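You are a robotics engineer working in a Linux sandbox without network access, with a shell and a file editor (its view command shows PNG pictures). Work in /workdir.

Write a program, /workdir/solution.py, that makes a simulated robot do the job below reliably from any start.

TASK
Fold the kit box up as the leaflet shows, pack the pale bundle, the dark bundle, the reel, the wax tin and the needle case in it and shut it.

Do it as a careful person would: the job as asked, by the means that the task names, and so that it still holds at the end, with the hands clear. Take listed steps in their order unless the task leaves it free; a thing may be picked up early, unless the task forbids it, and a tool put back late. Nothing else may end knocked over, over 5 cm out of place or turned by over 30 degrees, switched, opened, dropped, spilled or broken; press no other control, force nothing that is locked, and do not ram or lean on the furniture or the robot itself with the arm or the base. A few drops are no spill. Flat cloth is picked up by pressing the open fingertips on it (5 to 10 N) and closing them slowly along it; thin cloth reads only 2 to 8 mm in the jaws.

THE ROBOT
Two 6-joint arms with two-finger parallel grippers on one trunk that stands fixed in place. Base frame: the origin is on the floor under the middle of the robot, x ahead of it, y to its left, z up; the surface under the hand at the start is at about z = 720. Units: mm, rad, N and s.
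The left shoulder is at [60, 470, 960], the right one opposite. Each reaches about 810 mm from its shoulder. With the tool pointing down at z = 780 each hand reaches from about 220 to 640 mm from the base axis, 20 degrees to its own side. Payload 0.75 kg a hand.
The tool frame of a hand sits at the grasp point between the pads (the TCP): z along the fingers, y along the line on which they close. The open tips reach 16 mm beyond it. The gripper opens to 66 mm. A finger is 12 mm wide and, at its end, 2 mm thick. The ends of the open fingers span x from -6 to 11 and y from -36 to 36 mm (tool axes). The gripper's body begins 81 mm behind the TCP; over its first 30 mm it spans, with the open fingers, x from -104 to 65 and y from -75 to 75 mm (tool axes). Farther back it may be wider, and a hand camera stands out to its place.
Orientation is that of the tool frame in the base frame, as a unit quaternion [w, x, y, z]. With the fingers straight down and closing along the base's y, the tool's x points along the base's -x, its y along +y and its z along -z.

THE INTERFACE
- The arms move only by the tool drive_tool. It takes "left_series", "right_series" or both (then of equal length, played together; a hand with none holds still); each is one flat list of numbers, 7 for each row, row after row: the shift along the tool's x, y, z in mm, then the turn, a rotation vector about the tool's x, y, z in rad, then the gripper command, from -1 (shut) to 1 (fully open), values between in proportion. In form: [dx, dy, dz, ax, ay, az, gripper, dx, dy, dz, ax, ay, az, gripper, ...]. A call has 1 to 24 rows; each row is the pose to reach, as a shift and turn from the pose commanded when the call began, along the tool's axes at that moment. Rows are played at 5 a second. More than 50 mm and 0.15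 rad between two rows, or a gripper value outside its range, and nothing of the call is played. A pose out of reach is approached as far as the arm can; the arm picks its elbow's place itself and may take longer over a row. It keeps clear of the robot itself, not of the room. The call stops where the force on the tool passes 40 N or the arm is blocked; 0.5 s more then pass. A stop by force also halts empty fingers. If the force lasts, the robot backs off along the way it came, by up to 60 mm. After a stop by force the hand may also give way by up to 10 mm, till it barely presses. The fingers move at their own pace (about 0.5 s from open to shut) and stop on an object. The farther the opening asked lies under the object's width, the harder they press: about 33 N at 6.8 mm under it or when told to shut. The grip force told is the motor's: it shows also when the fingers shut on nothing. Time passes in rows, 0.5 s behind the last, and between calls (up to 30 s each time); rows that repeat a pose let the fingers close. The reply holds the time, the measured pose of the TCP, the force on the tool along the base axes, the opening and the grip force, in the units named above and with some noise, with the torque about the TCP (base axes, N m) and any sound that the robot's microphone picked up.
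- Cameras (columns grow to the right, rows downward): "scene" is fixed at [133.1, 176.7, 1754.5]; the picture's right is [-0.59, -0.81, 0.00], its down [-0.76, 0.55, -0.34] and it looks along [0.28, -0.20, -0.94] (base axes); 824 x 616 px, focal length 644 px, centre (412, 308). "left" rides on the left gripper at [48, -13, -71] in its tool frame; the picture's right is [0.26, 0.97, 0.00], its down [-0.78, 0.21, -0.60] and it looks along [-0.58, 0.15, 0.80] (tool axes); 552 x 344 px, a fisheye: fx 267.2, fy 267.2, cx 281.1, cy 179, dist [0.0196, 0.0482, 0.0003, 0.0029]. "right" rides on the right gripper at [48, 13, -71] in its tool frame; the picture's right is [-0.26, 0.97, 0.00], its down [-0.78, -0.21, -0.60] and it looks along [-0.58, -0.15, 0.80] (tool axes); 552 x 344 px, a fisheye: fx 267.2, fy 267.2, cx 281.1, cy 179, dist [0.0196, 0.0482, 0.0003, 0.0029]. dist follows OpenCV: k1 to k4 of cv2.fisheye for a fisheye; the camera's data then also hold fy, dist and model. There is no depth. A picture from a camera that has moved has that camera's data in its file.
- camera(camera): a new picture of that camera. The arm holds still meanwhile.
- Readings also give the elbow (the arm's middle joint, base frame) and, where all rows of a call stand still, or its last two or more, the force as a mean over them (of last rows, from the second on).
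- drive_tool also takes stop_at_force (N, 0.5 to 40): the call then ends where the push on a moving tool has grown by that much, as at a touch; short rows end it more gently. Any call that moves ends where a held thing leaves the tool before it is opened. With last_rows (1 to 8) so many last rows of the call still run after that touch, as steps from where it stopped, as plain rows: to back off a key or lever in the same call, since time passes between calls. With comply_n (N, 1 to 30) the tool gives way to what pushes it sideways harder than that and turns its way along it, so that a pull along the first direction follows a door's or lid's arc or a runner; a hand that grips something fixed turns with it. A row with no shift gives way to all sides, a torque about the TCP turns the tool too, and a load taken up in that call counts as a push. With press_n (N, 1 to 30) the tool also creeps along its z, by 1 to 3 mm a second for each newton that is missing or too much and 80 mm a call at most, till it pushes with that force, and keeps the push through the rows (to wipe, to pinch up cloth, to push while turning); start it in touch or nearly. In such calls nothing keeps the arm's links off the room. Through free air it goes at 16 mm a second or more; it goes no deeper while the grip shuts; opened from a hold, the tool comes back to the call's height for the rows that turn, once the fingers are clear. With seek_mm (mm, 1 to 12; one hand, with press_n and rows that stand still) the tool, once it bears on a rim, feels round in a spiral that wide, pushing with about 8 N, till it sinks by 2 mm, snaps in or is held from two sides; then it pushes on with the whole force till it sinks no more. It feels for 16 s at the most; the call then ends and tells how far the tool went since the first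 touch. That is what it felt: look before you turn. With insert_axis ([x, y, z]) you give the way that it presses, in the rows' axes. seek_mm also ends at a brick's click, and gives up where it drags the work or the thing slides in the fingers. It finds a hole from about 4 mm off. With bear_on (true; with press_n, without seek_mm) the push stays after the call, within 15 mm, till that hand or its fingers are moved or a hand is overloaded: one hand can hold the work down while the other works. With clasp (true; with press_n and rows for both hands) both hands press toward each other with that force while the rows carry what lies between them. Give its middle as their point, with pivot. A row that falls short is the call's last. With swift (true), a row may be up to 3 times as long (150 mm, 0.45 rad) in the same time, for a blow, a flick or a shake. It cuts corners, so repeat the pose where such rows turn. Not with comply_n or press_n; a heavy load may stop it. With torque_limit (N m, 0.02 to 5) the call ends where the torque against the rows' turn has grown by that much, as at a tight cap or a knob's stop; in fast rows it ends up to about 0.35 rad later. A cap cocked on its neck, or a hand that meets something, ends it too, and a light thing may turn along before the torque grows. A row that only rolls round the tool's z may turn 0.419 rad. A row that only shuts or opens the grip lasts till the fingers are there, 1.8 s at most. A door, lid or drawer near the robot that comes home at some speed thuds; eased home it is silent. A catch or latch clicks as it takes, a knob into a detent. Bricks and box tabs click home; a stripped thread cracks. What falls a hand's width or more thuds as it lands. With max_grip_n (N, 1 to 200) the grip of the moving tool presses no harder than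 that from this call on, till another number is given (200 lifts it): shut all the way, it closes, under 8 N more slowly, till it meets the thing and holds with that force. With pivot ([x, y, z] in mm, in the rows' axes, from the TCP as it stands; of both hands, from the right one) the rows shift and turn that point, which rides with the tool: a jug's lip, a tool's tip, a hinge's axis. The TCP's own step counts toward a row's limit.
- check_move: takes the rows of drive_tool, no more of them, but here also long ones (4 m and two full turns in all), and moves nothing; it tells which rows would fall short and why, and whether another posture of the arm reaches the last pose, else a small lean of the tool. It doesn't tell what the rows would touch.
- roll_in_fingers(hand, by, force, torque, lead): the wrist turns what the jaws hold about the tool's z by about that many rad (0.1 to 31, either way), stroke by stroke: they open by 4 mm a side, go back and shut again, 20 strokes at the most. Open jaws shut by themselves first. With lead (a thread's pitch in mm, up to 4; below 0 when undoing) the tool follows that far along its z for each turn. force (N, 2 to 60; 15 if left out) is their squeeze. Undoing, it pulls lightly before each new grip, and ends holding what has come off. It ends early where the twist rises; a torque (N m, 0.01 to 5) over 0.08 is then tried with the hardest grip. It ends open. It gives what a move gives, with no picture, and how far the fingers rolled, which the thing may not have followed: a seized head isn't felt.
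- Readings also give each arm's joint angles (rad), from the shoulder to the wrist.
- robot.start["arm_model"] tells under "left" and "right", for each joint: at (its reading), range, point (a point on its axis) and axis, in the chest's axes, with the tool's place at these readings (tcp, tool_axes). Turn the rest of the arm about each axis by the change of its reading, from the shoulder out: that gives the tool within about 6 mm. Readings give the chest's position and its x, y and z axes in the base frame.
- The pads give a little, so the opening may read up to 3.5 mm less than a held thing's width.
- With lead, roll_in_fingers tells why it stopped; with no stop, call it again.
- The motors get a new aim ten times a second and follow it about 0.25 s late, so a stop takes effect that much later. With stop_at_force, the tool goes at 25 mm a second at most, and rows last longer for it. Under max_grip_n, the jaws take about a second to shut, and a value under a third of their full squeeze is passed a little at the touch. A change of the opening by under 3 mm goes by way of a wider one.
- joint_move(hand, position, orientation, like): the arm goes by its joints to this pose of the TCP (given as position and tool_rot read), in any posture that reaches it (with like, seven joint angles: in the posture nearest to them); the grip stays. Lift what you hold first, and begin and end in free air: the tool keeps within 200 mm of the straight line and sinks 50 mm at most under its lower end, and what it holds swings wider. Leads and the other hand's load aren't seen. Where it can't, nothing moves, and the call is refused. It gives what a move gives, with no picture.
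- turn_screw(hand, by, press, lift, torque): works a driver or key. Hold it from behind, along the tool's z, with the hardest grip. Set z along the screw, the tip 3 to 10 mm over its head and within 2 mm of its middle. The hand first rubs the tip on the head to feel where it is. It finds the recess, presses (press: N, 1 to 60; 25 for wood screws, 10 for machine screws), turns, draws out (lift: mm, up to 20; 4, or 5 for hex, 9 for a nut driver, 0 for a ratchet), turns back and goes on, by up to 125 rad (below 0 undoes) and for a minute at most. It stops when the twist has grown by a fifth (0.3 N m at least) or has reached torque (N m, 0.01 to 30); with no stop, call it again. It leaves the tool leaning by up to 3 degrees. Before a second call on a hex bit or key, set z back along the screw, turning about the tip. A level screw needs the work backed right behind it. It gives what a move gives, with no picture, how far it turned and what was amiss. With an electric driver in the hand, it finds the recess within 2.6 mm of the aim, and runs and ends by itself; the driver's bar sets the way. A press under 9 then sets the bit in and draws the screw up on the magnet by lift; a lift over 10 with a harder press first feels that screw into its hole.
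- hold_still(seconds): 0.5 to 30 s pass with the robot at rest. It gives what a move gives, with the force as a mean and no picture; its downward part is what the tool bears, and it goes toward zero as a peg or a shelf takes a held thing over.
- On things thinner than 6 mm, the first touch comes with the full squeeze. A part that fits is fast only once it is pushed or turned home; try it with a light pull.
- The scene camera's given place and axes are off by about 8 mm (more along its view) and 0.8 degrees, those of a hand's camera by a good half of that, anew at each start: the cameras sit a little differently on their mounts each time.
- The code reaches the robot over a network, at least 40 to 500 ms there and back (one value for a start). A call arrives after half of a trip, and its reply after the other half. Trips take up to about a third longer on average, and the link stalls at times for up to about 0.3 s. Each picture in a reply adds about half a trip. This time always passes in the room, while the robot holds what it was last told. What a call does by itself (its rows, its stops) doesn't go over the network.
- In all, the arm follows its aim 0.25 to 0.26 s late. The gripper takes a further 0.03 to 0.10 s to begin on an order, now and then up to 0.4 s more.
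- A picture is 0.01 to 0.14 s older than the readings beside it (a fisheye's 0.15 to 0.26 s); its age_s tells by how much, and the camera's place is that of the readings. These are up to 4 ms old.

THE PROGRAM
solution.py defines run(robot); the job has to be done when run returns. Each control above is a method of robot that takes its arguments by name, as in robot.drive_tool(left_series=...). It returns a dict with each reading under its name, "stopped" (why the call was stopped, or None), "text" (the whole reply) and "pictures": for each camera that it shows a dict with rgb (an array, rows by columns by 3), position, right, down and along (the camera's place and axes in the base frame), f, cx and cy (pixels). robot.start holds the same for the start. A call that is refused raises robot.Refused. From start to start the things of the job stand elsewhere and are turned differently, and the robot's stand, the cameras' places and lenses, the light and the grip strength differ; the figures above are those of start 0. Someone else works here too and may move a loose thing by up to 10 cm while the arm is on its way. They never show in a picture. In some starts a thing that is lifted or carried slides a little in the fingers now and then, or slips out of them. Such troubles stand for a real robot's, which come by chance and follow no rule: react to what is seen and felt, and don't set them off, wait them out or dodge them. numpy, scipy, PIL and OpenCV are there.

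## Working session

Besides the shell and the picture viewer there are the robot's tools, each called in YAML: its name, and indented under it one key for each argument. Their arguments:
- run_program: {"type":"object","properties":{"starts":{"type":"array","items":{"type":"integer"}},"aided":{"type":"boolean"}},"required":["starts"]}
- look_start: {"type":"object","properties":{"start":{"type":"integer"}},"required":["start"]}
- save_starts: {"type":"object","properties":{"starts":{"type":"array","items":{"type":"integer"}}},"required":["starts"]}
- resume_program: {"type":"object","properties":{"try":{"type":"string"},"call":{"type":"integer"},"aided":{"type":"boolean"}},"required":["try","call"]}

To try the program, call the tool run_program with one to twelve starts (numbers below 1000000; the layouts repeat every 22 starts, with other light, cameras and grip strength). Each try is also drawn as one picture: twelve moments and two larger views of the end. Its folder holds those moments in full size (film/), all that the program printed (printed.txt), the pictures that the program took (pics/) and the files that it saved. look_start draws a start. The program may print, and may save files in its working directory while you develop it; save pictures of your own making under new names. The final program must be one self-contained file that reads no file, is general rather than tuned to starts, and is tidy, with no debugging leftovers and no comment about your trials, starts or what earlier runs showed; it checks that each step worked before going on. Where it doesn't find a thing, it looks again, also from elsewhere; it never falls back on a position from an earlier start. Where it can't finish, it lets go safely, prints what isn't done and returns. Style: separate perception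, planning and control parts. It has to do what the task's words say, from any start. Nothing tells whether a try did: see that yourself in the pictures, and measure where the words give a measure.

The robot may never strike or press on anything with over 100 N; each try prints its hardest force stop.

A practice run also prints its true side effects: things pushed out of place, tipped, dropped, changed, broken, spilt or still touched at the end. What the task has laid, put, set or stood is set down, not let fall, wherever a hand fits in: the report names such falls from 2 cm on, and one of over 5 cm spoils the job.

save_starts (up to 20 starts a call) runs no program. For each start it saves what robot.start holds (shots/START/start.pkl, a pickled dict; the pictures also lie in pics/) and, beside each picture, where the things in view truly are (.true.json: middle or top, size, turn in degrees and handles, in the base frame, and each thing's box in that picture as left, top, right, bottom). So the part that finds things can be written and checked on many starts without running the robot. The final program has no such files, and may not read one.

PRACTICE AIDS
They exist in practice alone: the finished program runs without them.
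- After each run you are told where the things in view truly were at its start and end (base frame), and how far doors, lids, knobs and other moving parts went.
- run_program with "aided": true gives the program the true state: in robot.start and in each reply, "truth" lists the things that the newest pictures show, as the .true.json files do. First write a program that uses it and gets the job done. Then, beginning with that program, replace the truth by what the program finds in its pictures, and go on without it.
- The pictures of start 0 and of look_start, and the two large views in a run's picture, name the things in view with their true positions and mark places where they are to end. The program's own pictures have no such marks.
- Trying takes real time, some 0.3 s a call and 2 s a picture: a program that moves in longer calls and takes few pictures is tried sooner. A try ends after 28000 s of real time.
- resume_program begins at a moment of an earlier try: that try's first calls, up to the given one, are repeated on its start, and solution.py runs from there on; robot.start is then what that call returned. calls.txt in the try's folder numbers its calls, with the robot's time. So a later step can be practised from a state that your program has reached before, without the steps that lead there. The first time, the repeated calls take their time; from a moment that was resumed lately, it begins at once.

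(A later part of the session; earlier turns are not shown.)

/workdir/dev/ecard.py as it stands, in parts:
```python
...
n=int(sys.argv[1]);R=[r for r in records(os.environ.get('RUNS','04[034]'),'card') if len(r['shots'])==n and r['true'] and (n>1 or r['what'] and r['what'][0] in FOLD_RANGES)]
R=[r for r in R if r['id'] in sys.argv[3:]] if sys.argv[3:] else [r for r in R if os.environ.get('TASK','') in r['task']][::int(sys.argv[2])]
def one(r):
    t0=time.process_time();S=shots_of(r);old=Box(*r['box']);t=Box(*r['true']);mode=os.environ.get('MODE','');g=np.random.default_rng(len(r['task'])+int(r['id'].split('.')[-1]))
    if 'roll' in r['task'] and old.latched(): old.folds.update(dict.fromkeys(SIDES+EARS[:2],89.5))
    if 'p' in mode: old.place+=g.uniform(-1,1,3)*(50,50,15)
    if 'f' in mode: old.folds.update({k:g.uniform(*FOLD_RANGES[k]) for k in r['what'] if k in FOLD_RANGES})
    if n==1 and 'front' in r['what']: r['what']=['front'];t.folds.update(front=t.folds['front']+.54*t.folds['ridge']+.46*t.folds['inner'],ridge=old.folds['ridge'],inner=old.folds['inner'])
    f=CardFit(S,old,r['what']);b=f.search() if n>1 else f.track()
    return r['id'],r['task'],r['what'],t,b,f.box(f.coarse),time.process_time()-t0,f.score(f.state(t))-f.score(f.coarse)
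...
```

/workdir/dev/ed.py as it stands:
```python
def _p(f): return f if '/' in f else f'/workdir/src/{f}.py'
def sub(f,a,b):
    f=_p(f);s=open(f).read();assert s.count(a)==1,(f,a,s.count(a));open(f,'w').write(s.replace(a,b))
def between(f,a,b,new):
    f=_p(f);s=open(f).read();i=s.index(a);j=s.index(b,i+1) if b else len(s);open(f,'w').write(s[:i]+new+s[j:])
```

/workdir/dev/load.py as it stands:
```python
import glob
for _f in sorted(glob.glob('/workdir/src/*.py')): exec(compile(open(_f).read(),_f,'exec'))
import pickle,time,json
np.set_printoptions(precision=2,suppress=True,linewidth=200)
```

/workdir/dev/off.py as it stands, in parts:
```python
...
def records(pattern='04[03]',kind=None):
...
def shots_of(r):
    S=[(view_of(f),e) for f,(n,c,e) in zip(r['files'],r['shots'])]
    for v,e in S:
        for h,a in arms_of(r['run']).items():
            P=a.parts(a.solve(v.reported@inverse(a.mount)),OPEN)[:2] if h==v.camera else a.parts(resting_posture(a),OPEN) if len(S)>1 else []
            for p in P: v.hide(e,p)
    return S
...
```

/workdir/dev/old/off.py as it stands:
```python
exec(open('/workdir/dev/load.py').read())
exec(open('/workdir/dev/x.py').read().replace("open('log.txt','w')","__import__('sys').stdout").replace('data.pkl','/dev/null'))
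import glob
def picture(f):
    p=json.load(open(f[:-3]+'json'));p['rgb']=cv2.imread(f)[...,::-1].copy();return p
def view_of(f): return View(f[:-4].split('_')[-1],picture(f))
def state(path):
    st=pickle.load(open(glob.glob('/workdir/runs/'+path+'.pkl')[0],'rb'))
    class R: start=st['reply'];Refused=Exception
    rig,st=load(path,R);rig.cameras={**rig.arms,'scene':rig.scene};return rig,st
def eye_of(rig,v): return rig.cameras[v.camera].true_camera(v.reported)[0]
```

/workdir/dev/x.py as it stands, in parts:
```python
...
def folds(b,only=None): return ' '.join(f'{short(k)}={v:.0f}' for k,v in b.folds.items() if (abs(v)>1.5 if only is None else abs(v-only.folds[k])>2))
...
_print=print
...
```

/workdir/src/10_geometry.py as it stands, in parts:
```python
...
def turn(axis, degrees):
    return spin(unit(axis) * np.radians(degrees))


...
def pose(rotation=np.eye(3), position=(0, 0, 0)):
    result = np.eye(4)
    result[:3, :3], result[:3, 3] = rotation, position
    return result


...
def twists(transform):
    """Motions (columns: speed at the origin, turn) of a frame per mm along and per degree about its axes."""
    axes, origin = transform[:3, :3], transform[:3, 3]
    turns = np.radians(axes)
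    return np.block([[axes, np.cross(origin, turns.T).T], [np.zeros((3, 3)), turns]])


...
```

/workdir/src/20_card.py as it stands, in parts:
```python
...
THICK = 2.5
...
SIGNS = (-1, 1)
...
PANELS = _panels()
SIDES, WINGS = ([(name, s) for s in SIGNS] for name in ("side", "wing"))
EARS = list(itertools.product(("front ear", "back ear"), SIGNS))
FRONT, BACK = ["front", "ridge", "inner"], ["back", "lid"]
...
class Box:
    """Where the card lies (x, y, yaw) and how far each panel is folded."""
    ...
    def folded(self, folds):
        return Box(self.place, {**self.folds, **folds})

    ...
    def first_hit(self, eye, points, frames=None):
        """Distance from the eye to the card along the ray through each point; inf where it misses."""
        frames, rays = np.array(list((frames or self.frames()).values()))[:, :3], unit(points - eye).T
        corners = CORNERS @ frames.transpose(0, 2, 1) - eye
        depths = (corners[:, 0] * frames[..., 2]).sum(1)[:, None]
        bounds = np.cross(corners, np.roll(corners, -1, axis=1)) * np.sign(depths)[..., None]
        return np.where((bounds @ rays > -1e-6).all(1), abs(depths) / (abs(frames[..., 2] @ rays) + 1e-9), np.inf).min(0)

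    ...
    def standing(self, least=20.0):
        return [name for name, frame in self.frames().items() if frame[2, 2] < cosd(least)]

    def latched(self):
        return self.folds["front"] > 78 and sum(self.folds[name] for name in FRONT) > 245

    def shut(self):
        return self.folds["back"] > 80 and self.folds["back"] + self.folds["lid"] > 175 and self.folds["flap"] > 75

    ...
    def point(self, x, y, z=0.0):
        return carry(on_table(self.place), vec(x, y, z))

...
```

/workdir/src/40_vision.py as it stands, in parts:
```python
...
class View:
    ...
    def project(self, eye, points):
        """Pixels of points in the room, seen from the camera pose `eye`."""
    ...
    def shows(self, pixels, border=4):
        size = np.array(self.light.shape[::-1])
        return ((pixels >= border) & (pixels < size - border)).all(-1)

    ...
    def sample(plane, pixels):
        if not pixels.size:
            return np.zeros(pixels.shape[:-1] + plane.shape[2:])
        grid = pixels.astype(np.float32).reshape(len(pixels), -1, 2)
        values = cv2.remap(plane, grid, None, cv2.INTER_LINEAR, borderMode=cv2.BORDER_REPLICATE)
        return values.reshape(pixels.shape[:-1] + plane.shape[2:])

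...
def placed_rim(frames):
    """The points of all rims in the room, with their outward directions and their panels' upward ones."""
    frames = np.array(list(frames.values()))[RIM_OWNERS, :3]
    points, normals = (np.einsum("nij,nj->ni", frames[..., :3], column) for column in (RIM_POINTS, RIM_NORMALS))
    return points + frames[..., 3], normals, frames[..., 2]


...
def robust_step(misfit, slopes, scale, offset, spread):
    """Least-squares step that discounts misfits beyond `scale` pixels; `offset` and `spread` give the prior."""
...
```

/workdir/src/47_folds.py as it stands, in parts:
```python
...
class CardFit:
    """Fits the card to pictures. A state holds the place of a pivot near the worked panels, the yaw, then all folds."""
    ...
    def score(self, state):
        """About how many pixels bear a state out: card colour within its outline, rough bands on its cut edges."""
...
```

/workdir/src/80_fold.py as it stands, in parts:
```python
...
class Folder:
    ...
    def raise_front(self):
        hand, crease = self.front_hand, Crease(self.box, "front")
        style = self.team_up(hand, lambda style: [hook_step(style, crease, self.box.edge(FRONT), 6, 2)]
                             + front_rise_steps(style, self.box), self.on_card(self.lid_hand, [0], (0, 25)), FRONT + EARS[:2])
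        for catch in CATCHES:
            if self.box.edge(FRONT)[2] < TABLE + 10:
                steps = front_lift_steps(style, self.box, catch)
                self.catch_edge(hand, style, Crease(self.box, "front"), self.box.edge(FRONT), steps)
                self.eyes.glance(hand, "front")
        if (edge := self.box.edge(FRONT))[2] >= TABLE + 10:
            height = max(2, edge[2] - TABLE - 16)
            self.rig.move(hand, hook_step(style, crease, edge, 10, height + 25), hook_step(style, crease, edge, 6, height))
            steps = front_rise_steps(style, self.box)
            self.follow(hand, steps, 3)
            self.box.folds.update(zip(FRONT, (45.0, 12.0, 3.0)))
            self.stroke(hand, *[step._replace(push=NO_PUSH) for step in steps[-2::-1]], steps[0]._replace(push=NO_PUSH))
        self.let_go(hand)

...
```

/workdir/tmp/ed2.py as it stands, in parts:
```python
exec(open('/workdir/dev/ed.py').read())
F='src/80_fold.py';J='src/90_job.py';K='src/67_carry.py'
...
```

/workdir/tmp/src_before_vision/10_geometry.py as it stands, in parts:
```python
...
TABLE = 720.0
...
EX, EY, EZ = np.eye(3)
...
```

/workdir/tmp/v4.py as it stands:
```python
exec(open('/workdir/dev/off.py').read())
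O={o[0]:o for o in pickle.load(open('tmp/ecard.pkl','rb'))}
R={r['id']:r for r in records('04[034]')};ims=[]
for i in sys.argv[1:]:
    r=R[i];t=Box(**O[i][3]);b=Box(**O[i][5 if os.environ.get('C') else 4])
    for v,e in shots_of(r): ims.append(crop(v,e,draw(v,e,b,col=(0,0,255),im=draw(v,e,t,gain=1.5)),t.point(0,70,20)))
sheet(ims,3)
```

View /workdir/tmp/a.png

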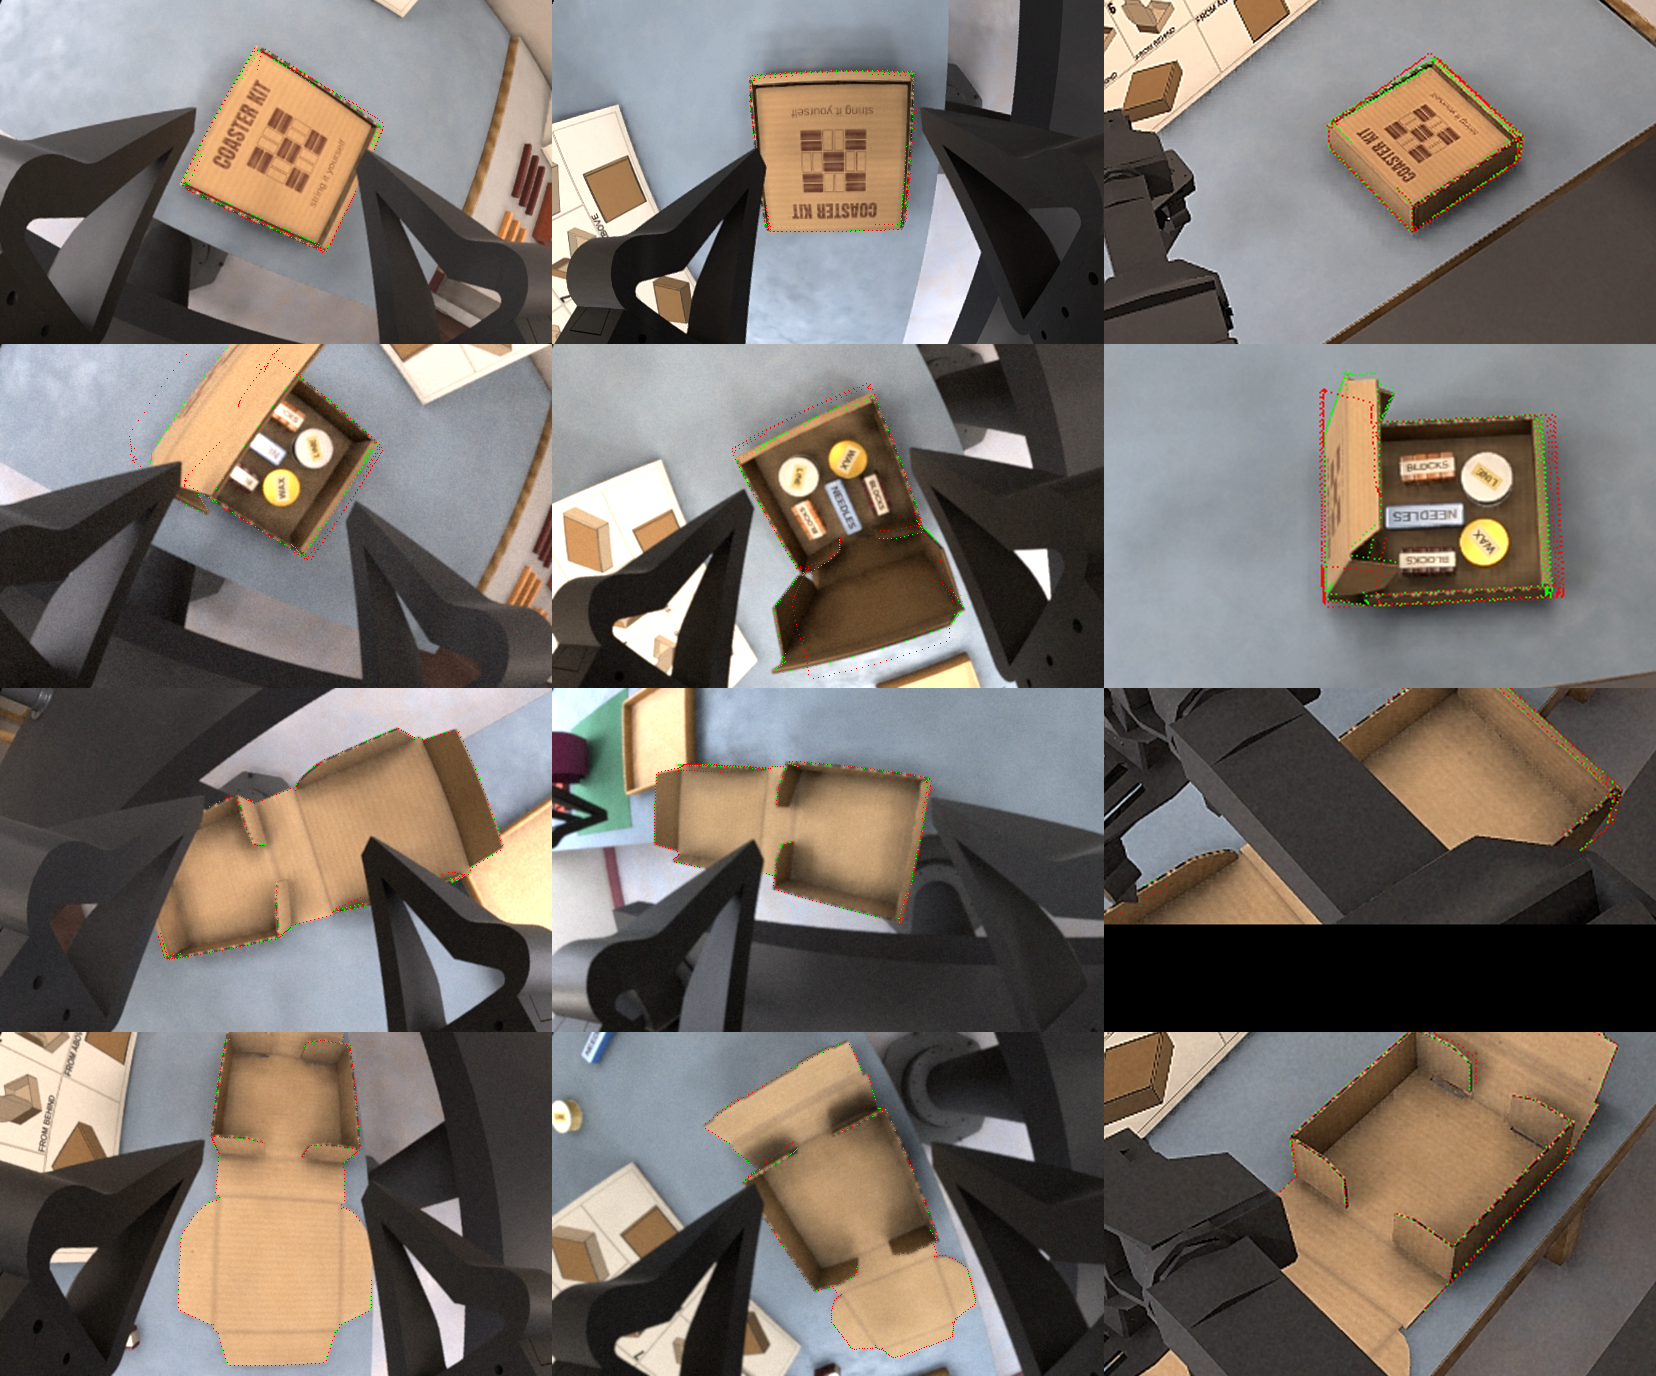

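```bash
cd /workdir; cat > tmp/v7.py <<'E'
exec(open('/workdir/dev/off.py').read())
for r in records('04[03]','card'):
    if r['task']=='shut the lid' and Box(*r['true']).shut():
        t=Box(*r['true']);f=CardFit(shots_of(r),t,r['what']);f.doubt*=0;s=f.state(t);L=(75,80,84,88,91,94,97,100);c=f.cuts
        def prof(): v=np.array([f.score(f.state(t.folded({'lid':l}))) for l in L]);return (v-v[5]).astype(int)
        a=prof();f.cuts=[0*k for k in c];b=prof();_print(r['id'],round(t.folds['lid']),b,a-b)
E
python3 tmp/v7.py
```

```text
043.135.49 95 [-3685 -2062  -809   -49     0     0     0     0] [133  90  64   8  17   0   0   0]
043.137.49 94 [-2969 -1487  -428     0     0     0     0     1] [-53 -14 -93   7   0   0   0   0]
043.140.41 94 [-2834 -1439  -354    -5    -2     0     0     0] [-25   5 -88  13   6   0   0   0]
043.144.60 95 [-3374 -1791  -544   -40     0     0     0     0] [89 89 -5 16  8  0  1 -2]
043.146.42 95 [-2558 -1313  -397   -16     0     0     0     0] [ 15   8 -92  14   7   0   0   0]
043.149.47 95 [-3222 -1632  -560   -28    -2     0     0     0] [-93 -31 -86   8   0   0   0   0]
043.150.37 95 [-2567 -1343  -432   -16     0     0     0     0] [ 50  30 -57  13   7   0   0   0]
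043.152.43 94 [-2389 -1190  -344    -1     0     0     1     1] [ 28  28 -38   8   0   0   0   0]
```

```bash
cd /workdir; cat > src/47_folds.py <<'E'
# ======================================================================================
# Perception: where the card lies and how far its panels are folded
# ======================================================================================

FOLD_RANGES = {"front": (0, 96), "inner": (0, 96), "back": (0, 93), "lid": (-21, 99), "flap": (0, 96),
               **dict.fromkeys(SIDES + WINGS, (0, 114)), **dict.fromkeys(EARS, (-36, 120))}
FOLD_AXES = {name: 3 + index for index, name in enumerate(PANELS)}


def hangs_on(name, ancestor):
    return name == ancestor or (name is not None and hangs_on(PANELS[name].parent, ancestor))


class CardFit:
    """Fits the card to pictures.

    A state holds the place of a pivot near the worked panels, the yaw, then the folds of all panels.
    The ridge is too narrow to be seen well: it is taken to be folded as far as the inner wall.
    """

    CARRIED = np.array([[hangs_on(name, ancestor) for ancestor in PANELS] for name in PANELS])
    STARTS = np.flatnonzero(np.diff(RIM_OWNERS)) + 1
    AXES = np.eye(3 + len(PANELS))
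    SLIDES = [AXES[0], AXES[1], AXES[2] / 3]

    def __init__(self, shots, expected, worked):
        """`worked` names the panels whose folds may be far from those of the `expected` box."""
        locked = SIDES + FRONT + EARS[:2] if expected.latched() else EARS[:2] if expected.folds["front"] > 30 else []
        self.shots, self.pivot = shots, PANELS[worked[0]].hinge * EY
        self.worked = [name for name in worked if name in FOLD_RANGES]
        self.loose = [name for name in FOLD_RANGES if name in worked or (name in expected.standing(8) and name not in locked)]
        self.expected = np.r_[expected.point(*self.pivot)[:2], expected.place[2], list(expected.folds.values())]
        self.doubt = np.r_[0.3, 0.3, 1, [1 if name in worked else 4 for name in PANELS]]
        self.cuts = [(np.clip(view.roughness / 0.05, 0, 2) - 1) * np.clip(5 * cv2.GaussianBlur(view.cardness, (0, 0), 2) - 3.5, 0, 1)
                     for view, _ in shots]

    def box(self, state):
        middle = state[:2] - (turn(EZ, state[2]) @ self.pivot)[:2]
        return Box((*middle, state[2]), {**dict(zip(PANELS, state[3:])), "ridge": state[FOLD_AXES["inner"]]})

    def search(self):
        """The box that fits best, however far from the expected one."""
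        folds = [self.AXES[FOLD_AXES[name]] for name in self.worked]
        moves = self.SLIDES + folds + [parent - child for parent, child in zip(folds, folds[1:])]
        places = [self.expected, self.climb(self.expected, self.SLIDES, (12, 3))]
        starts = [self.climb(start, moves, (8, 4)) for state in places for start in self.variants(state, self.worked, 20)[:len(folds) or 1]]
        state = self.climb(self.scan(max(starts, key=self.score), self.worked), moves, (3, 1))
        loose = [] if self.box(state).shut() else self.loose
        self.coarse = state = self.scan(state, loose)
        spread = np.r_[4, 4, 2, [1e-3 if name not in loose else 4 if name in self.worked else 1 for name in PANELS]]
        return self.box(self.refine(state, (6, 4, 3, 3), spread, state))

    def track(self):
        """The box that fits best, if it was held down and the worked panels have moved but little."""
        spread = np.r_[2, 2, 1.5, [10 if name in self.worked else 1e-3 for name in PANELS]]
        self.coarse = state = self.climb(self.expected, self.SLIDES, (3, 1))
        return self.box(self.refine(state, (14, 10, 6, 4, 3), spread, self.expected))

    def score(self, state):
        """About how many pixels bear a state out: card colour within its outline, rough bands on its cut edges."""
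        box = self.box(state)
        points, normals, faces = placed_rim(frames := box.frames())
        total = -abs(state - self.expected) @ self.doubt
        for (view, eye), cuts in zip(self.shots, self.cuts):
            rays = points - eye[:3, 3]
            facing, distance = -(normals * rays).sum(1), np.linalg.norm(rays, axis=1)
            pixels = view.project(eye, points + faces * (np.sign(facing * (faces * rays).sum(1)) * THICK / 2)[:, None])
            covered = np.zeros(view.light.shape, np.uint8)
            for outline in np.split(np.int32(8 * pixels), self.STARTS):
                cv2.fillPoly(covered, [outline], 1, shift=3)
            total += cv2.mean(view.cardness, covered)[0] * cv2.countNonZero(covered)
            chosen = np.flatnonzero(RIM_CUT & (facing > 0.1 * distance) & (points[:, 2] > TABLE + 8) & view.shows(pixels))
            chosen = chosen[box.first_hit(eye[:3, 3], (points - 0.5 * normals)[chosen], frames) > distance[chosen] - 4]
            total += view.sample(cuts, view.project(eye, points[chosen])) @ (12 * view.lens["f"] / distance[chosen])
        return total

    def climb(self, state, moves, sizes):
        """Make these moves, in ever smaller steps, for as long as the score grows."""
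        best = self.score(state)
        for size in sizes:
            for _ in range(6):
                before = best
                for move, sign in itertools.product(moves, SIGNS):
                    while (score := self.score(trial := self.within_ranges(state + sign * size * move))) > best:
                        state, best = trial, score
                if best < before + 30:
                    break
        return state

    def variants(self, state, names, step):
        """The state with these panels at all combinations of folds, the best first."""
        trials, axes = [state], [FOLD_AXES[name] for name in names]
        for folds in itertools.product(*(np.linspace(*FOLD_RANGES[name], 1 + np.ptp(FOLD_RANGES[name]) // step) for name in names)):
            trials.append(state.copy())
            trials[-1][axes] = folds
        return sorted(trials, key=self.score, reverse=True)

    def scan(self, state, names):
        for name in names:
            state = self.variants(state, [name], 3)[0]
        return state

    def refine(self, state, windows, spread, start):
        """Match edges, and move the card and its panels by least squares; they keep within about `spread` of `start`."""
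        for window in windows:
            box, rows = self.box(state), []
            frames, slides = box.frames(), twists(pose(position=box.point(*self.pivot)))[:, [0, 1, 5]]
            turns = np.array([twists(frames[name] @ pose(position=panel.hinge))[:, 3:] @ np.cross(panel.outward, EZ)
                              for name, panel in PANELS.items()]).T
            for (view, eye), match in itertools.product(self.shots, (match_outline, match_cuts)):
                misfit, slopes = view.misfit(eye, edges := match(view, eye, box, window))
                rows.append((misfit, np.c_[slopes @ slides, slopes @ turns * self.CARRIED[edges.owners]]))
            misfit, slopes = (np.concatenate(column) for column in zip(*rows))
            slopes[:, FOLD_AXES["inner"]] += slopes[:, FOLD_AXES["ridge"]]
            state = state + robust_step(misfit, slopes, window / 3, state - start, spread)
        return self.within_ranges(state)

    def within_ranges(self, state):
        for name in self.loose:
            state[FOLD_AXES[name]] = np.clip(state[FOLD_AXES[name]], *FOLD_RANGES[name])
        return state
E
cat > tmp/ed1.py <<'E'
exec(open('/workdir/dev/ed.py').read())
sub('/workdir/dev/ecard.py',"f.state(t)","CardFit(S,t,r['what']).expected")
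sub('/workdir/dev/ecard.py',"    f=CardFit(","    t.folds['inner']=t.folds['ridge']=(t.folds['inner']+t.folds['ridge'])/2;old.folds['inner']=old.folds['ridge']=(old.folds['inner']+old.folds['ridge'])/2\n    f=CardFit(")
sub('/workdir/dev/ecard.py',"os.environ.get('TASK','') in r['task']","__import__('re').search(os.environ.get('TASK',''),r['task'])")
sub('80_fold','(45.0, 12.0, 3.0)','(45.0, 5.0, 5.0)')
E
python3 tmp/ed1.py; time TASK='shut|roll|seat|raise the f' RUNS=043 LIM=3.5 MAX=40 timeout 570 python3 dev/ecard.py 3 1 2>&1 | tail -n 70
```

```text
043.133.21 raise the front wall 2.3s [ 0.   0.2 -0. ] ds -651 front 43>35>40
043.133.23 seat the tabs 1.3s [-0.2  0.6  0. ] ds -119 inner 90>72>63
043.135.49 shut the lid 3.6s [-0.5 -0.7  0. ] ds -814 flap 85>56>58 beL 99>87>87
043.137.21 roll the front wall  1.6s [-0.2 -0.  -0.1] ds -435 inner 90>63>47
043.137.49 shut the lid 3.5s [-0.5 -1.  -0. ] ds -150 flap 86>69>69 beL 90>87>87 beR 90>87>87
043.140.41 shut the lid 2.9s [-0.4 -0.8 -0.1] ds -203 lid 94>99>99 flap 85>56>56
043.141.18 seat the tabs 2.2s [-0.6 -0.5 -0.1] ds -421 inner 90>65>47
043.141.41 shut the lid 3.8s [-0.3 -0.4  0.1] ds -5081 flap 26>13>5 wL 96>108>106 wR 99>114>114
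043.144.60 shut the lid 4.4s [-0.9 -0.  -0.1] ds -589 flap 85>60>66
043.146.42 shut the lid 3.2s [-1.   1.4 -0.1] ds -285 lid 95>87>87 beL 90>99>99 beR 90>98>98
043.149.24 seat the tabs 1.9s [-0.3  0.1  0.2] ds 157 inner 90>45>47
043.149.47 shut the lid 4.0s [-0.5  0.8  0.2] ds -367 lid 95>91>85 flap 85>70>76
043.150.16 seat the tabs 2.0s [-1.  -0.3 -0.1] ds -173 inner 90>60>41
043.150.37 shut the lid 3.1s [-0.5  3.4 -0.1] ds -700 back 88>93>93 beR 90>98>97
043.152.17 seat the tabs 1.9s [-0.3  0.2 -0.2] ds -177 inner 90>72>72
043.152.43 shut the lid 4.6s [-1.1 -0.8 -0.1] ds -572 lid 94>86>84 flap 86>75>72 beR 90>87>86
back ear    90 mean 0.0 sd 2.5 p95 4.0 max 11.7
back*       12 mean 0.4 sd 1.9 p95 3.7 max 5.3
flap*       12 mean -11.0 sd 11.3 p95 28.1 max 29.4
front       12 mean -0.0 sd 0.0 p95 0.0 max 0.0
front ear   90 mean -0.0 sd 0.1 p95 0.2 max 0.2
front*      33 mean -1.3 sd 1.0 p95 3.1 max 3.7
inner       12 mean -0.0 sd 0.0 p95 0.0 max 0.0
inner*      33 mean -7.9 sd 14.7 p95 43.0 max 48.6
lid*        12 mean -1.5 sd 4.8 p95 9.9 max 10.3
place       45 mean [-0.3  0.  -0. ] sd [0.4 0.7 0.1] p95 [1.  1.  0.2] max [1.1 3.4 0.2]
side        90 mean 0.0 sd 0.4 p95 0.9 max 1.1
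wing        24 mean 1.8 sd 3.5 p95 9.5 max 15.0
bad 16 cpu 2.4
real	0m58.606s
user	1m50.187s
sys	0m0.977s
```

```bash
cd /workdir; cat > tmp/ed1.py <<'E'
exec(open('/workdir/dev/ed.py').read())
between('47_folds','            covered = np.zeros(','    def climb(','''            chosen = np.flatnonzero(RIM_CUT & (facing > 0.1 * distance) & (points[:, 2] > TABLE + 8) & view.shows(pixels))
            chosen = chosen[box.first_hit(eye[:3, 3], (points - 0.5 * normals)[chosen], frames) > distance[chosen] - 4]
            strokes = view.project(eye, points[chosen, None] + np.cross(faces, normals)[chosen, None] * [[-2.5], [2.5]])
            covered, banded = np.zeros((2, *view.light.shape), np.uint8)
            for outline in np.split(np.int32(8 * pixels), self.STARTS):
                cv2.fillPoly(covered, [outline], 1, shift=3)
            cv2.polylines(banded, list(np.int32(8 * strokes)), False, 1, 2, shift=3)
            total += sum(cv2.mean(plane, mask)[0] * cv2.countNonZero(mask) for plane, mask in ((view.cardness, covered), (cuts, banded)))
        return total

''')
E
python3 tmp/ed1.py; time TASK='shut|roll|seat|raise the f' RUNS=043 LIM=3.5 MAX=40 timeout 570 python3 dev/ecard.py 3 1 2>&1 | tail -n 70
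```

```text
043.133.22 roll the front wall  2.4s [0.1 0.7 0.1] ds 76 inner 90>45>48
043.133.23 seat the tabs 1.6s [-0.1  0.6  0. ] ds -123 inner 90>48>48
043.135.49 shut the lid 4.3s [-0.5 -0.7  0. ] ds -942 flap 85>59>67 beL 99>87>87
043.137.21 roll the front wall  1.9s [-0.2 -0.  -0.1] ds -448 inner 90>48>47
043.137.49 shut the lid 4.0s [-0.5 -1.  -0. ] ds -201 flap 86>69>69 beL 90>87>87 beR 90>87>87
043.140.41 shut the lid 3.8s [-0.4 -0.8 -0.1] ds -377 flap 85>70>70
043.141.17 roll the front wall  2.6s [-0.3 -0.6  0. ] ds -507 inner 90>74>71
043.141.41 shut the lid 4.7s [-0.3 -0.4 -0. ] ds -5043 flap 26>12>5 wL 96>111>110 wR 99>114>114 beR 92>99>98
043.144.60 shut the lid 4.0s [-0.8 -0.1 -0.1] ds -691 flap 85>57>66 beR 90>114>114
043.146.42 shut the lid 3.9s [-0.9  1.4 -0.1] ds -334 lid 95>87>87 beL 90>99>99 beR 90>98>98
043.149.24 seat the tabs 2.1s [-0.3  0.1  0.2] ds 182 inner 90>45>47
043.149.47 shut the lid 3.9s [-0.5  0.8  0.2] ds -485 lid 95>92>85 flap 85>69>76
043.150.37 shut the lid 2.8s [-0.5  3.4 -0.1] ds -712 back 88>93>93 beR 90>98>97
043.152.43 shut the lid 4.7s [-1.1 -1.  -0.1] ds -684 lid 94>86>84 flap 86>75>74
back ear    90 mean 0.5 sd 3.5 p95 7.4 max 24.1
back*       12 mean 0.4 sd 1.8 p95 3.6 max 5.3
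flap*       12 mean -8.9 sd 9.0 p95 20.3 max 21.7
front       12 mean -0.0 sd 0.0 p95 0.0 max 0.0
front ear   90 mean -0.0 sd 0.1 p95 0.2 max 0.2
front*      33 mean -1.3 sd 0.9 p95 3.1 max 3.4
inner       12 mean -0.0 sd 0.0 p95 0.0 max 0.0
inner*      33 mean -6.3 sd 14.0 p95 42.4 max 42.9
lid*        12 mean -1.6 sd 4.6 p95 9.8 max 10.2
place       45 mean [-0.3  0.  -0. ] sd [0.4 0.7 0.1] p95 [0.9 1.  0.2] max [1.1 3.4 0.2]
side        90 mean 0.0 sd 0.4 p95 0.9 max 1.1
wing        24 mean 1.8 sd 3.9 p95 12.4 max 15.0
bad 14 cpu 2.6
real	1m2.552s
user	1m59.136s
sys	0m0.940s
```

```bash
cd /workdir; C=1 python3 tmp/v4.py 043.133.22 043.149.24 043.144.60 043.141.41
```

```text
(no output)
```

View /workdir/tmp/a.png

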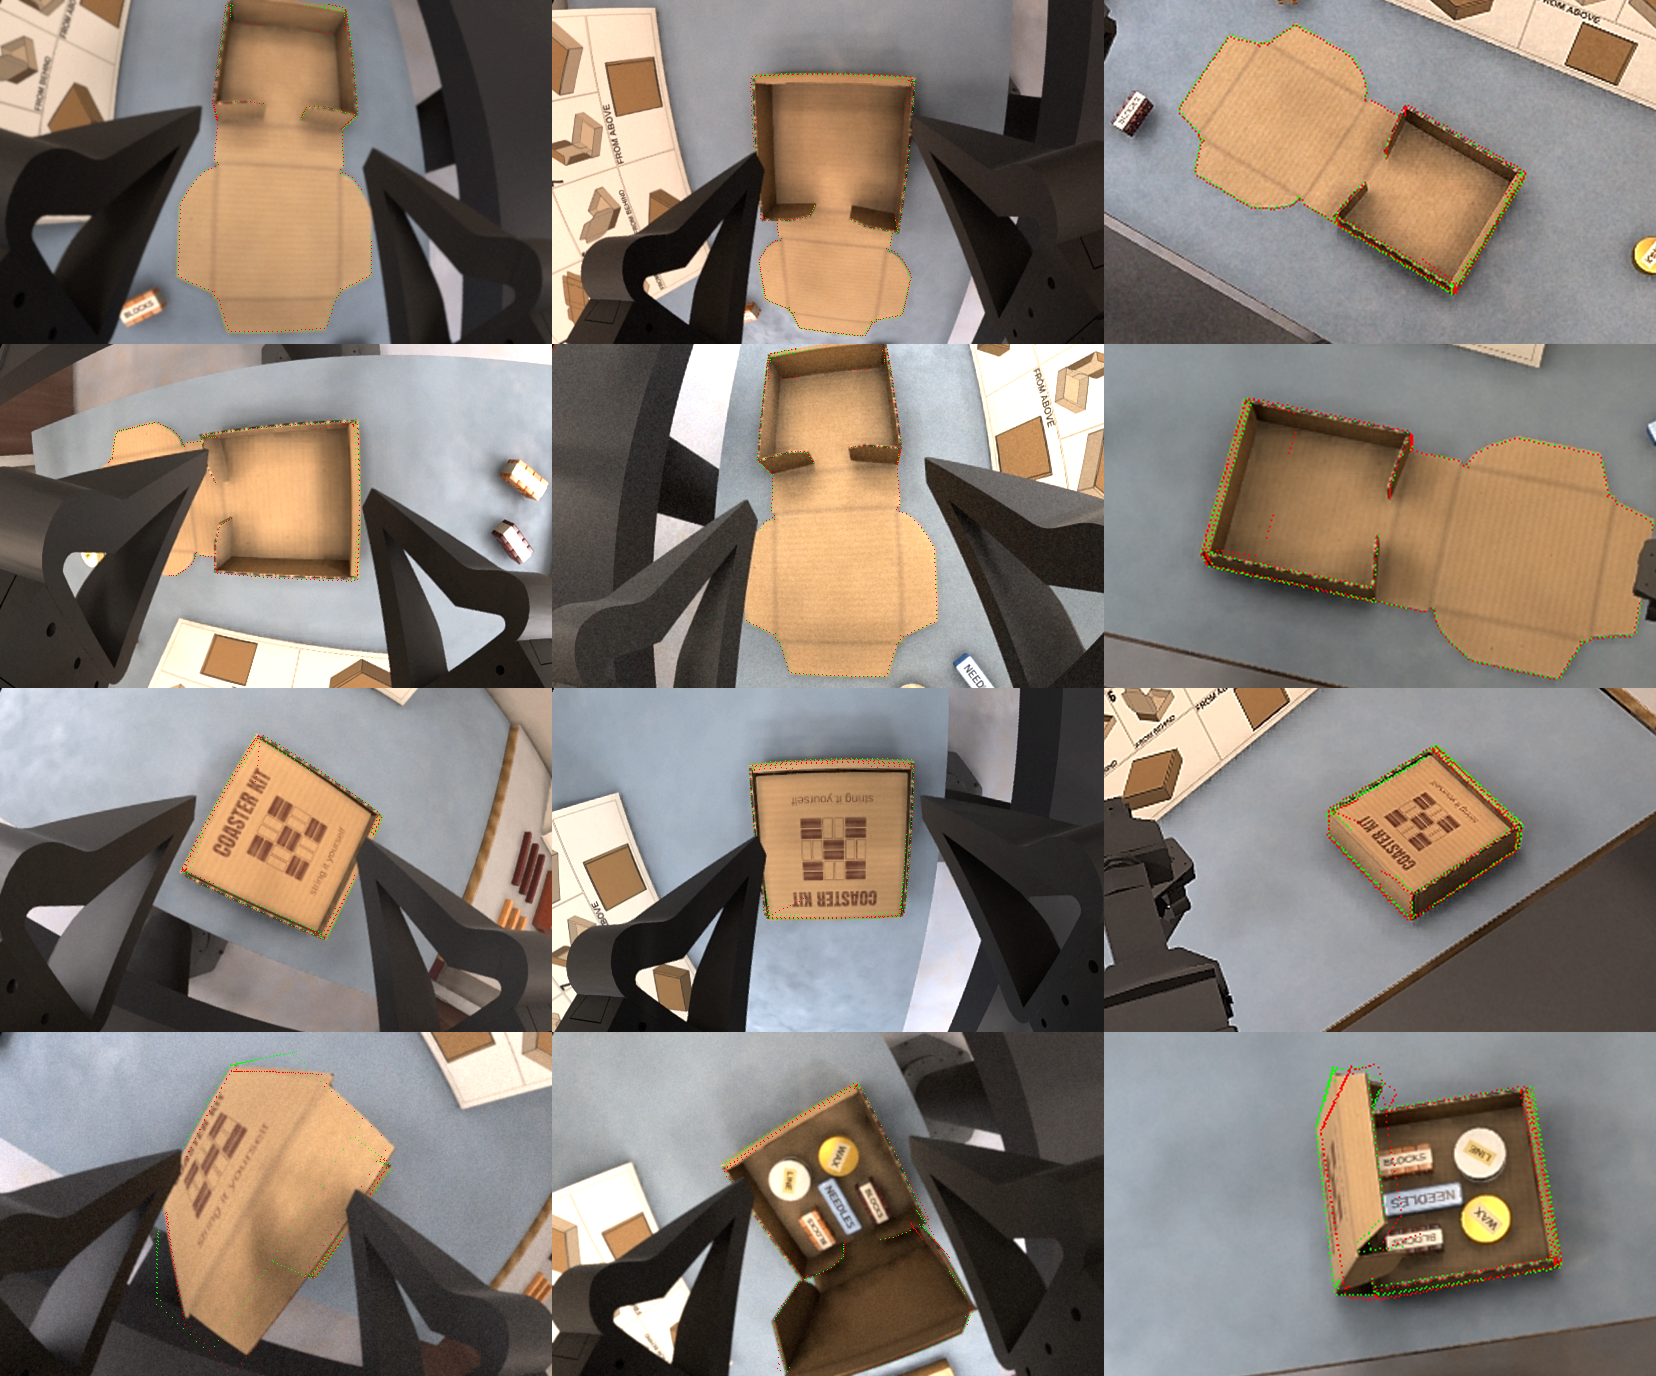

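```bash
cd /workdir; sed -n '/^def flap_steps/,$p' src/65_strokes.py; sed -n '1,40p' src/60_plan.py; sed -n '/^def in_sight/,/^def viewing/p' src/60_plan.py; sed -n '1,60p' src/67_carry.py
```

```text
def flap_steps(style, box):
    """The jaws take the flap, which leans outward, and lift the lid by it."""
    def step(back, lid, direction, radius=20, opening=0.0):
        flap, angle = Crease(box.folded({"back": back, "lid": lid}), "flap"), direction - back - lid
        tool = finger_pose(style, -flap.ray(angle), flap.ray(angle - 90), flap.at(angle, radius))
        return Step(tool, min(0.03 * back, 1) * EZ, opening, 12)

    first = box.folds["back"], box.folds["lid"], max(sum(box.folds[name] for name in ("back", "lid", "flap")), 58)
    table = ((5, 2, 74), (12, 8, 85), (22, 12, 95), (34, 14, 103), (46, 15, 108), (55, 15, 110), (63, 15, 111))
    return [step(*first, 55, 34.0), step(*first, 20, 34.0), step(*first)] + [step(*row) for row in table if row[0] > first[0]]


ROLL_PIVOT = vec(1.8 - WALL_Y, WALL + THICK / 2)


def round_ridge(radius, angle):
    """Place (y, z) at this distance from the top of the upright front wall, `angle` from upright toward the inside."""
    return ROLL_PIVOT + radius * vec(sind(angle), cosd(angle))


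def roll_step(style, box, place, tilt, push, sink):
    """The open hand with its inner fingertip at a place (y, z) in the box."""
    axes, inward = turn(box.way(1, 0), tilt), box.way(0, 1)
    tool = finger_pose(style, -axes @ EZ, axes @ inward, box.point(0, *place), OPEN / 2)
    return Step(tool, push * inward - sink * EZ, OPEN, 7)


def roll_up_steps(style, box):
    """The inner finger stands the front wall up and leans the inner wall over; sliding toward the ridge spares the ears."""
    start = box.local(box.edge(FRONT, back=14))[1:] - (20, 0)
    rows = ((47, -35, 1, 0), (45, 8, 1, 0), (42, 43, 0, 1), (39.5, 66, 0, 2))
    return [roll_step(style, box, start, 18, 0, 0)] + [
        roll_step(style, box, round_ridge(radius, angle), 18, push, sink) for radius, angle, push, sink in rows]


def roll_down_steps(style, box, radius):
    """The finger takes the inner wall past the ears and goes down along it to its edge."""
    rows = ((round_ridge(radius - 3, 83), 18, 0, 3), (round_ridge(radius - 4.5, 100), 16, 0, 4),
            (round_ridge(radius - 4.5, 124), 10, -1, 4), ((-61, 22), 2, -2, 4), ((-61, 10), -4, -2, 3),
            ((-61, THICK), -4, -2, 4))
    return [roll_step(style, box, *row) for row in rows]


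def roll_home_steps(style, box):
    """The finger pushes the inner wall's edge along the floor till the tabs drop into their slots."""
    rows = ((-63, 3.5, 6), (-70, 4, 11), (-76, 4.5, 12), (-79.4, 4.5, 12), (-79.4, 4.5, 6))
    return [roll_step(style, box, (y, z), -4, -push, 0) for y, z, push in rows]


def ridge_poses(box, outward=0):
    """Poses in which the shut fingertips stand across the ridge."""
    point = box.point(0, 3.5 - WALL_Y, WALL + THICK)
    return [Step(aim(box.way(sind(lean), sind(outward), -cosd(lean) * cosd(outward)), box.way(flip, 0), point), opening=0.0)
            for lean in range(-30, 31, 10) for flip in SIGNS]


RAISING = ((20, 4), (32, 8), (46, 10), (62, 12), (76, 14), (88, 18), (90, 30), (90, 43), (90, 53))


def lid_step(style, box, folds, force=1.5, reach=None):
    """The shut fingers hold the lid at these folds, `reach` from its edge: from underneath at first, later by its face."""
    (heading, twist), angle = style, sum(folds)
    lean = np.interp(angle, (20, 90, 180), (46, 40, 33))
    axes = turn(EZ, box.place[2] + heading - 90) @ turn(EY, -lean) @ turn(EZ, twist)
    contact, face = max(angle, 115 - lean), box.way(0, -sind(angle), cosd(angle))
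    point = box.edge(BACK, folds) - (reach or np.interp(angle, (70, 135), (28, 80))) * box.way(0, cosd(contact), sind(contact))
    tool = aim(-axes[:, 2], axes[:, 1], point)
    return Step(shifted(tool, -TIP_HALF * abs(tool[:3, 0] @ face) * face), force * face, 0.0, 12)


def raising_steps(style, box):
    """The back wall has to stand before the lid tips, or the wings meet the back ears; a tipped lid is pushed at its hinge."""
    back, lid = box.folds["back"], box.folds["lid"]
    if lid > 25 and back > 35:
        return ([lid_step(style, box, (angle, lid), 3.5, LID - 8) for angle in np.linspace(back - 8, 90, 5)]
                + [lid_step(style, box, (90, max(lid + 4, 53)), 3, reach) for reach in (130, 105, 80)])
    return [lid_step(style, box, folds) for folds in [(back - 5, lid)] + [row for row in RAISING if sum(row) > back + lid + 4]]


def tucking_poses(box):
    """Poses on the ridge's inner edge in which the fingers' side slopes steeply into the box."""
    poses = []
    for side, outward in ((1, 22), (-1, 31)):
        poses += [step._replace(tool=shifted(step.tool, box.way(0, 3.8, TIP_HALF * sind(outward))))
                  for step in ridge_poses(box, outward) if side * step.tool[:3, 0] @ box.way(0, 1) > 0]
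    return poses


SHUTTING_STYLES = list(itertools.product((-30, -15, 0, 15, 30), range(-180, 180, 45)))
# ======================================================================================
# Planning: ways through the room
# ======================================================================================

NO_PUSH = np.zeros(3)
Step = namedtuple("Step", "tool push opening pace", defaults=(NO_PUSH, None, 25.0))


class Room:
    """What the arms have to keep clear of. The fingers may touch the card, save for the `spared` panels."""

    def __init__(self):
        self.box, self.things, self.spared = None, {}, ()
        self.leaflet = Leaflet(vec(585, -600), vec(585, 600))

    def clearance(self, balls):
        x, _, z, radius = balls.T
        gaps = [z - TABLE - 25, np.hypot(np.maximum(x - 175, 0), np.maximum(z - 840, 0)), self.leaflet.distance(balls[:, :3])]
        if self.box:
            gaps.append(self.box.distance(balls[:, :3]))
        return np.min(gaps, axis=0) - radius

    def finger_clearance(self, balls):
        points = balls[:, :3]
        gaps = [self.box.distance(points, self.spared), self.leaflet.distance(points)]
        return np.min(gaps + [thing.distance(points) for thing in self.things.values()], axis=0) - balls[:, 3]

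    def sparing(self, panels, but=None):
        """This room with these panels spared, and without the thing named `but`."""
        room = copy.copy(self)
        room.spared, room.things = list(panels), {name: thing for name, thing in self.things.items() if name != but}
        return room


def gap_between(balls, others):
    gaps = np.linalg.norm(balls[:, None, :3] - others[:, :3], axis=2) - others[:, 3]
    return gaps.min(1) - balls[:, 3]


def resting_posture(arm):
def in_sight(arm, tool, points):
    """Which points the hand's camera shows past the open fingers."""
    camera, fingers = tool @ arm.true_mount(), (arm.balls + OPEN * arm.spread)[:FINGER_BALLS]
    rays, balls = unit(carry(inverse(camera), points)), carry(inverse(arm.true_mount()), fingers[:, :3])
    sideways, downward = (unit(rays[:, :2]) * np.degrees(np.arccos(rays[:, 2:]))).T
    hidden = (np.linalg.norm(np.cross(rays[:, None], balls), axis=2) < fingers[:, 3] + 2).any(1)
    return (abs(sideways) < 54) & (abs(downward + 1.5) < 32) & ~hidden & (rays @ camera[2, :3] < -0.55)


def viewing_posture(arm, room, eyes, target, points):
# ======================================================================================
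# Planning: where things go, and how they are carried there
# ======================================================================================

Transfer = namedtuple("Transfer", "ease hold width start change goal")
GRIP_HEIGHT, INSIDE = 8.0, 70.0


def flat_sides(box):
    """The side walls that are still to be folded, the farther one first."""
    return [side for side in SIDES[::-1 if cosd(box.place[2]) > 0 else 1]
            if box.folds[side] < 83 and max(box.folds[ear] for ear in ears_of(side)) < 40]


def flat_lid_parts(box):
    return [name for name, least in zip(WINGS + ["flap"], (84, 84, 40)) if box.folds[name] < least]


def work_places(box):
    """Where the card is still to lie for both hands to reach: its far side wall, its other walls, its lid, its inside."""
    facing = 1 if cosd(box.place[2]) > 0 else -1
    places = [vec(x, y * facing, 90 - 90 * facing) for x, y in ((375, -45), (403, 0), (392, -140), (380, -40))]
    if box.latched():
        return places[2 if flat_lid_parts(box) else 3:]
    return places[0 if ("side", facing) in flat_sides(box) else 1:]


def spare_room(box, points):
    """How far points on the table lie outside the space that the card, and the fingers round it, will need."""
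    places = work_places(box)
    walled = box.folded(dict.fromkeys(SIDES + EARS + FRONT, 90))
    shapes = [box] * (len(places) - 2) + [walled] * min(len(places), 2)
    gaps = [Box(a + share * place_change(a, b), shape.folds).distance(points) - 10
            for a, b, shape in zip([box.place] + places, places, shapes) for share in np.linspace(0, 1, 6)]
    for place, lifted in zip(places[-2::-1], (["flap"] + WINGS, FRONT + SIDES + EARS, SIDES + EARS)):
        gaps.append(Box(place, box.folds).distance(points, lifted) - 30)
    return np.min(gaps, axis=0)


def is_packed(box, thing):
    return abs(box.local(thing.footprint())[:, :2]).max() < INSIDE + 8 and box.latched()


def hand_for(thing):
    return "left" if thing.place[1] > 0 else "right"


def parking_places(arm, room, thing, is_bare):
    """The thing, turned in several ways, at near spots that are bare, out of the way and easy to reach."""
    step = 6.0
    grid = table_grid((220, 660), sorted((80 * arm.side, 680 * arm.side)), step)
    points, patch = grid.reshape(-1, 3), table_grid((-42, 43), (-42, 43), step)
    gaps = np.minimum(spare_room(Box(room.box.place), points) + 18, room.sparing((), thing.name).finger_clearance(
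        np.c_[points, np.zeros(len(points))])).reshape(grid.shape[:2])
    bare = np.pad(is_bare(grid), 1).astype(np.uint8)
    gaps = np.minimum(gaps, step * cv2.distanceTransform(bare, cv2.DIST_L2, 3)[1:-1, 1:-1] + 10).astype(np.float32)
    reach, way = (np.linalg.norm(grid[..., :2] - centre[:2], axis=2) for centre in (arm.shoulder, thing.place))
    spots = []
    for yaw in range(0, 180, 30):
        outline = (Thing(thing.name, (0, 0, yaw)).beside(patch) < step / 2).astype(np.uint8)
```

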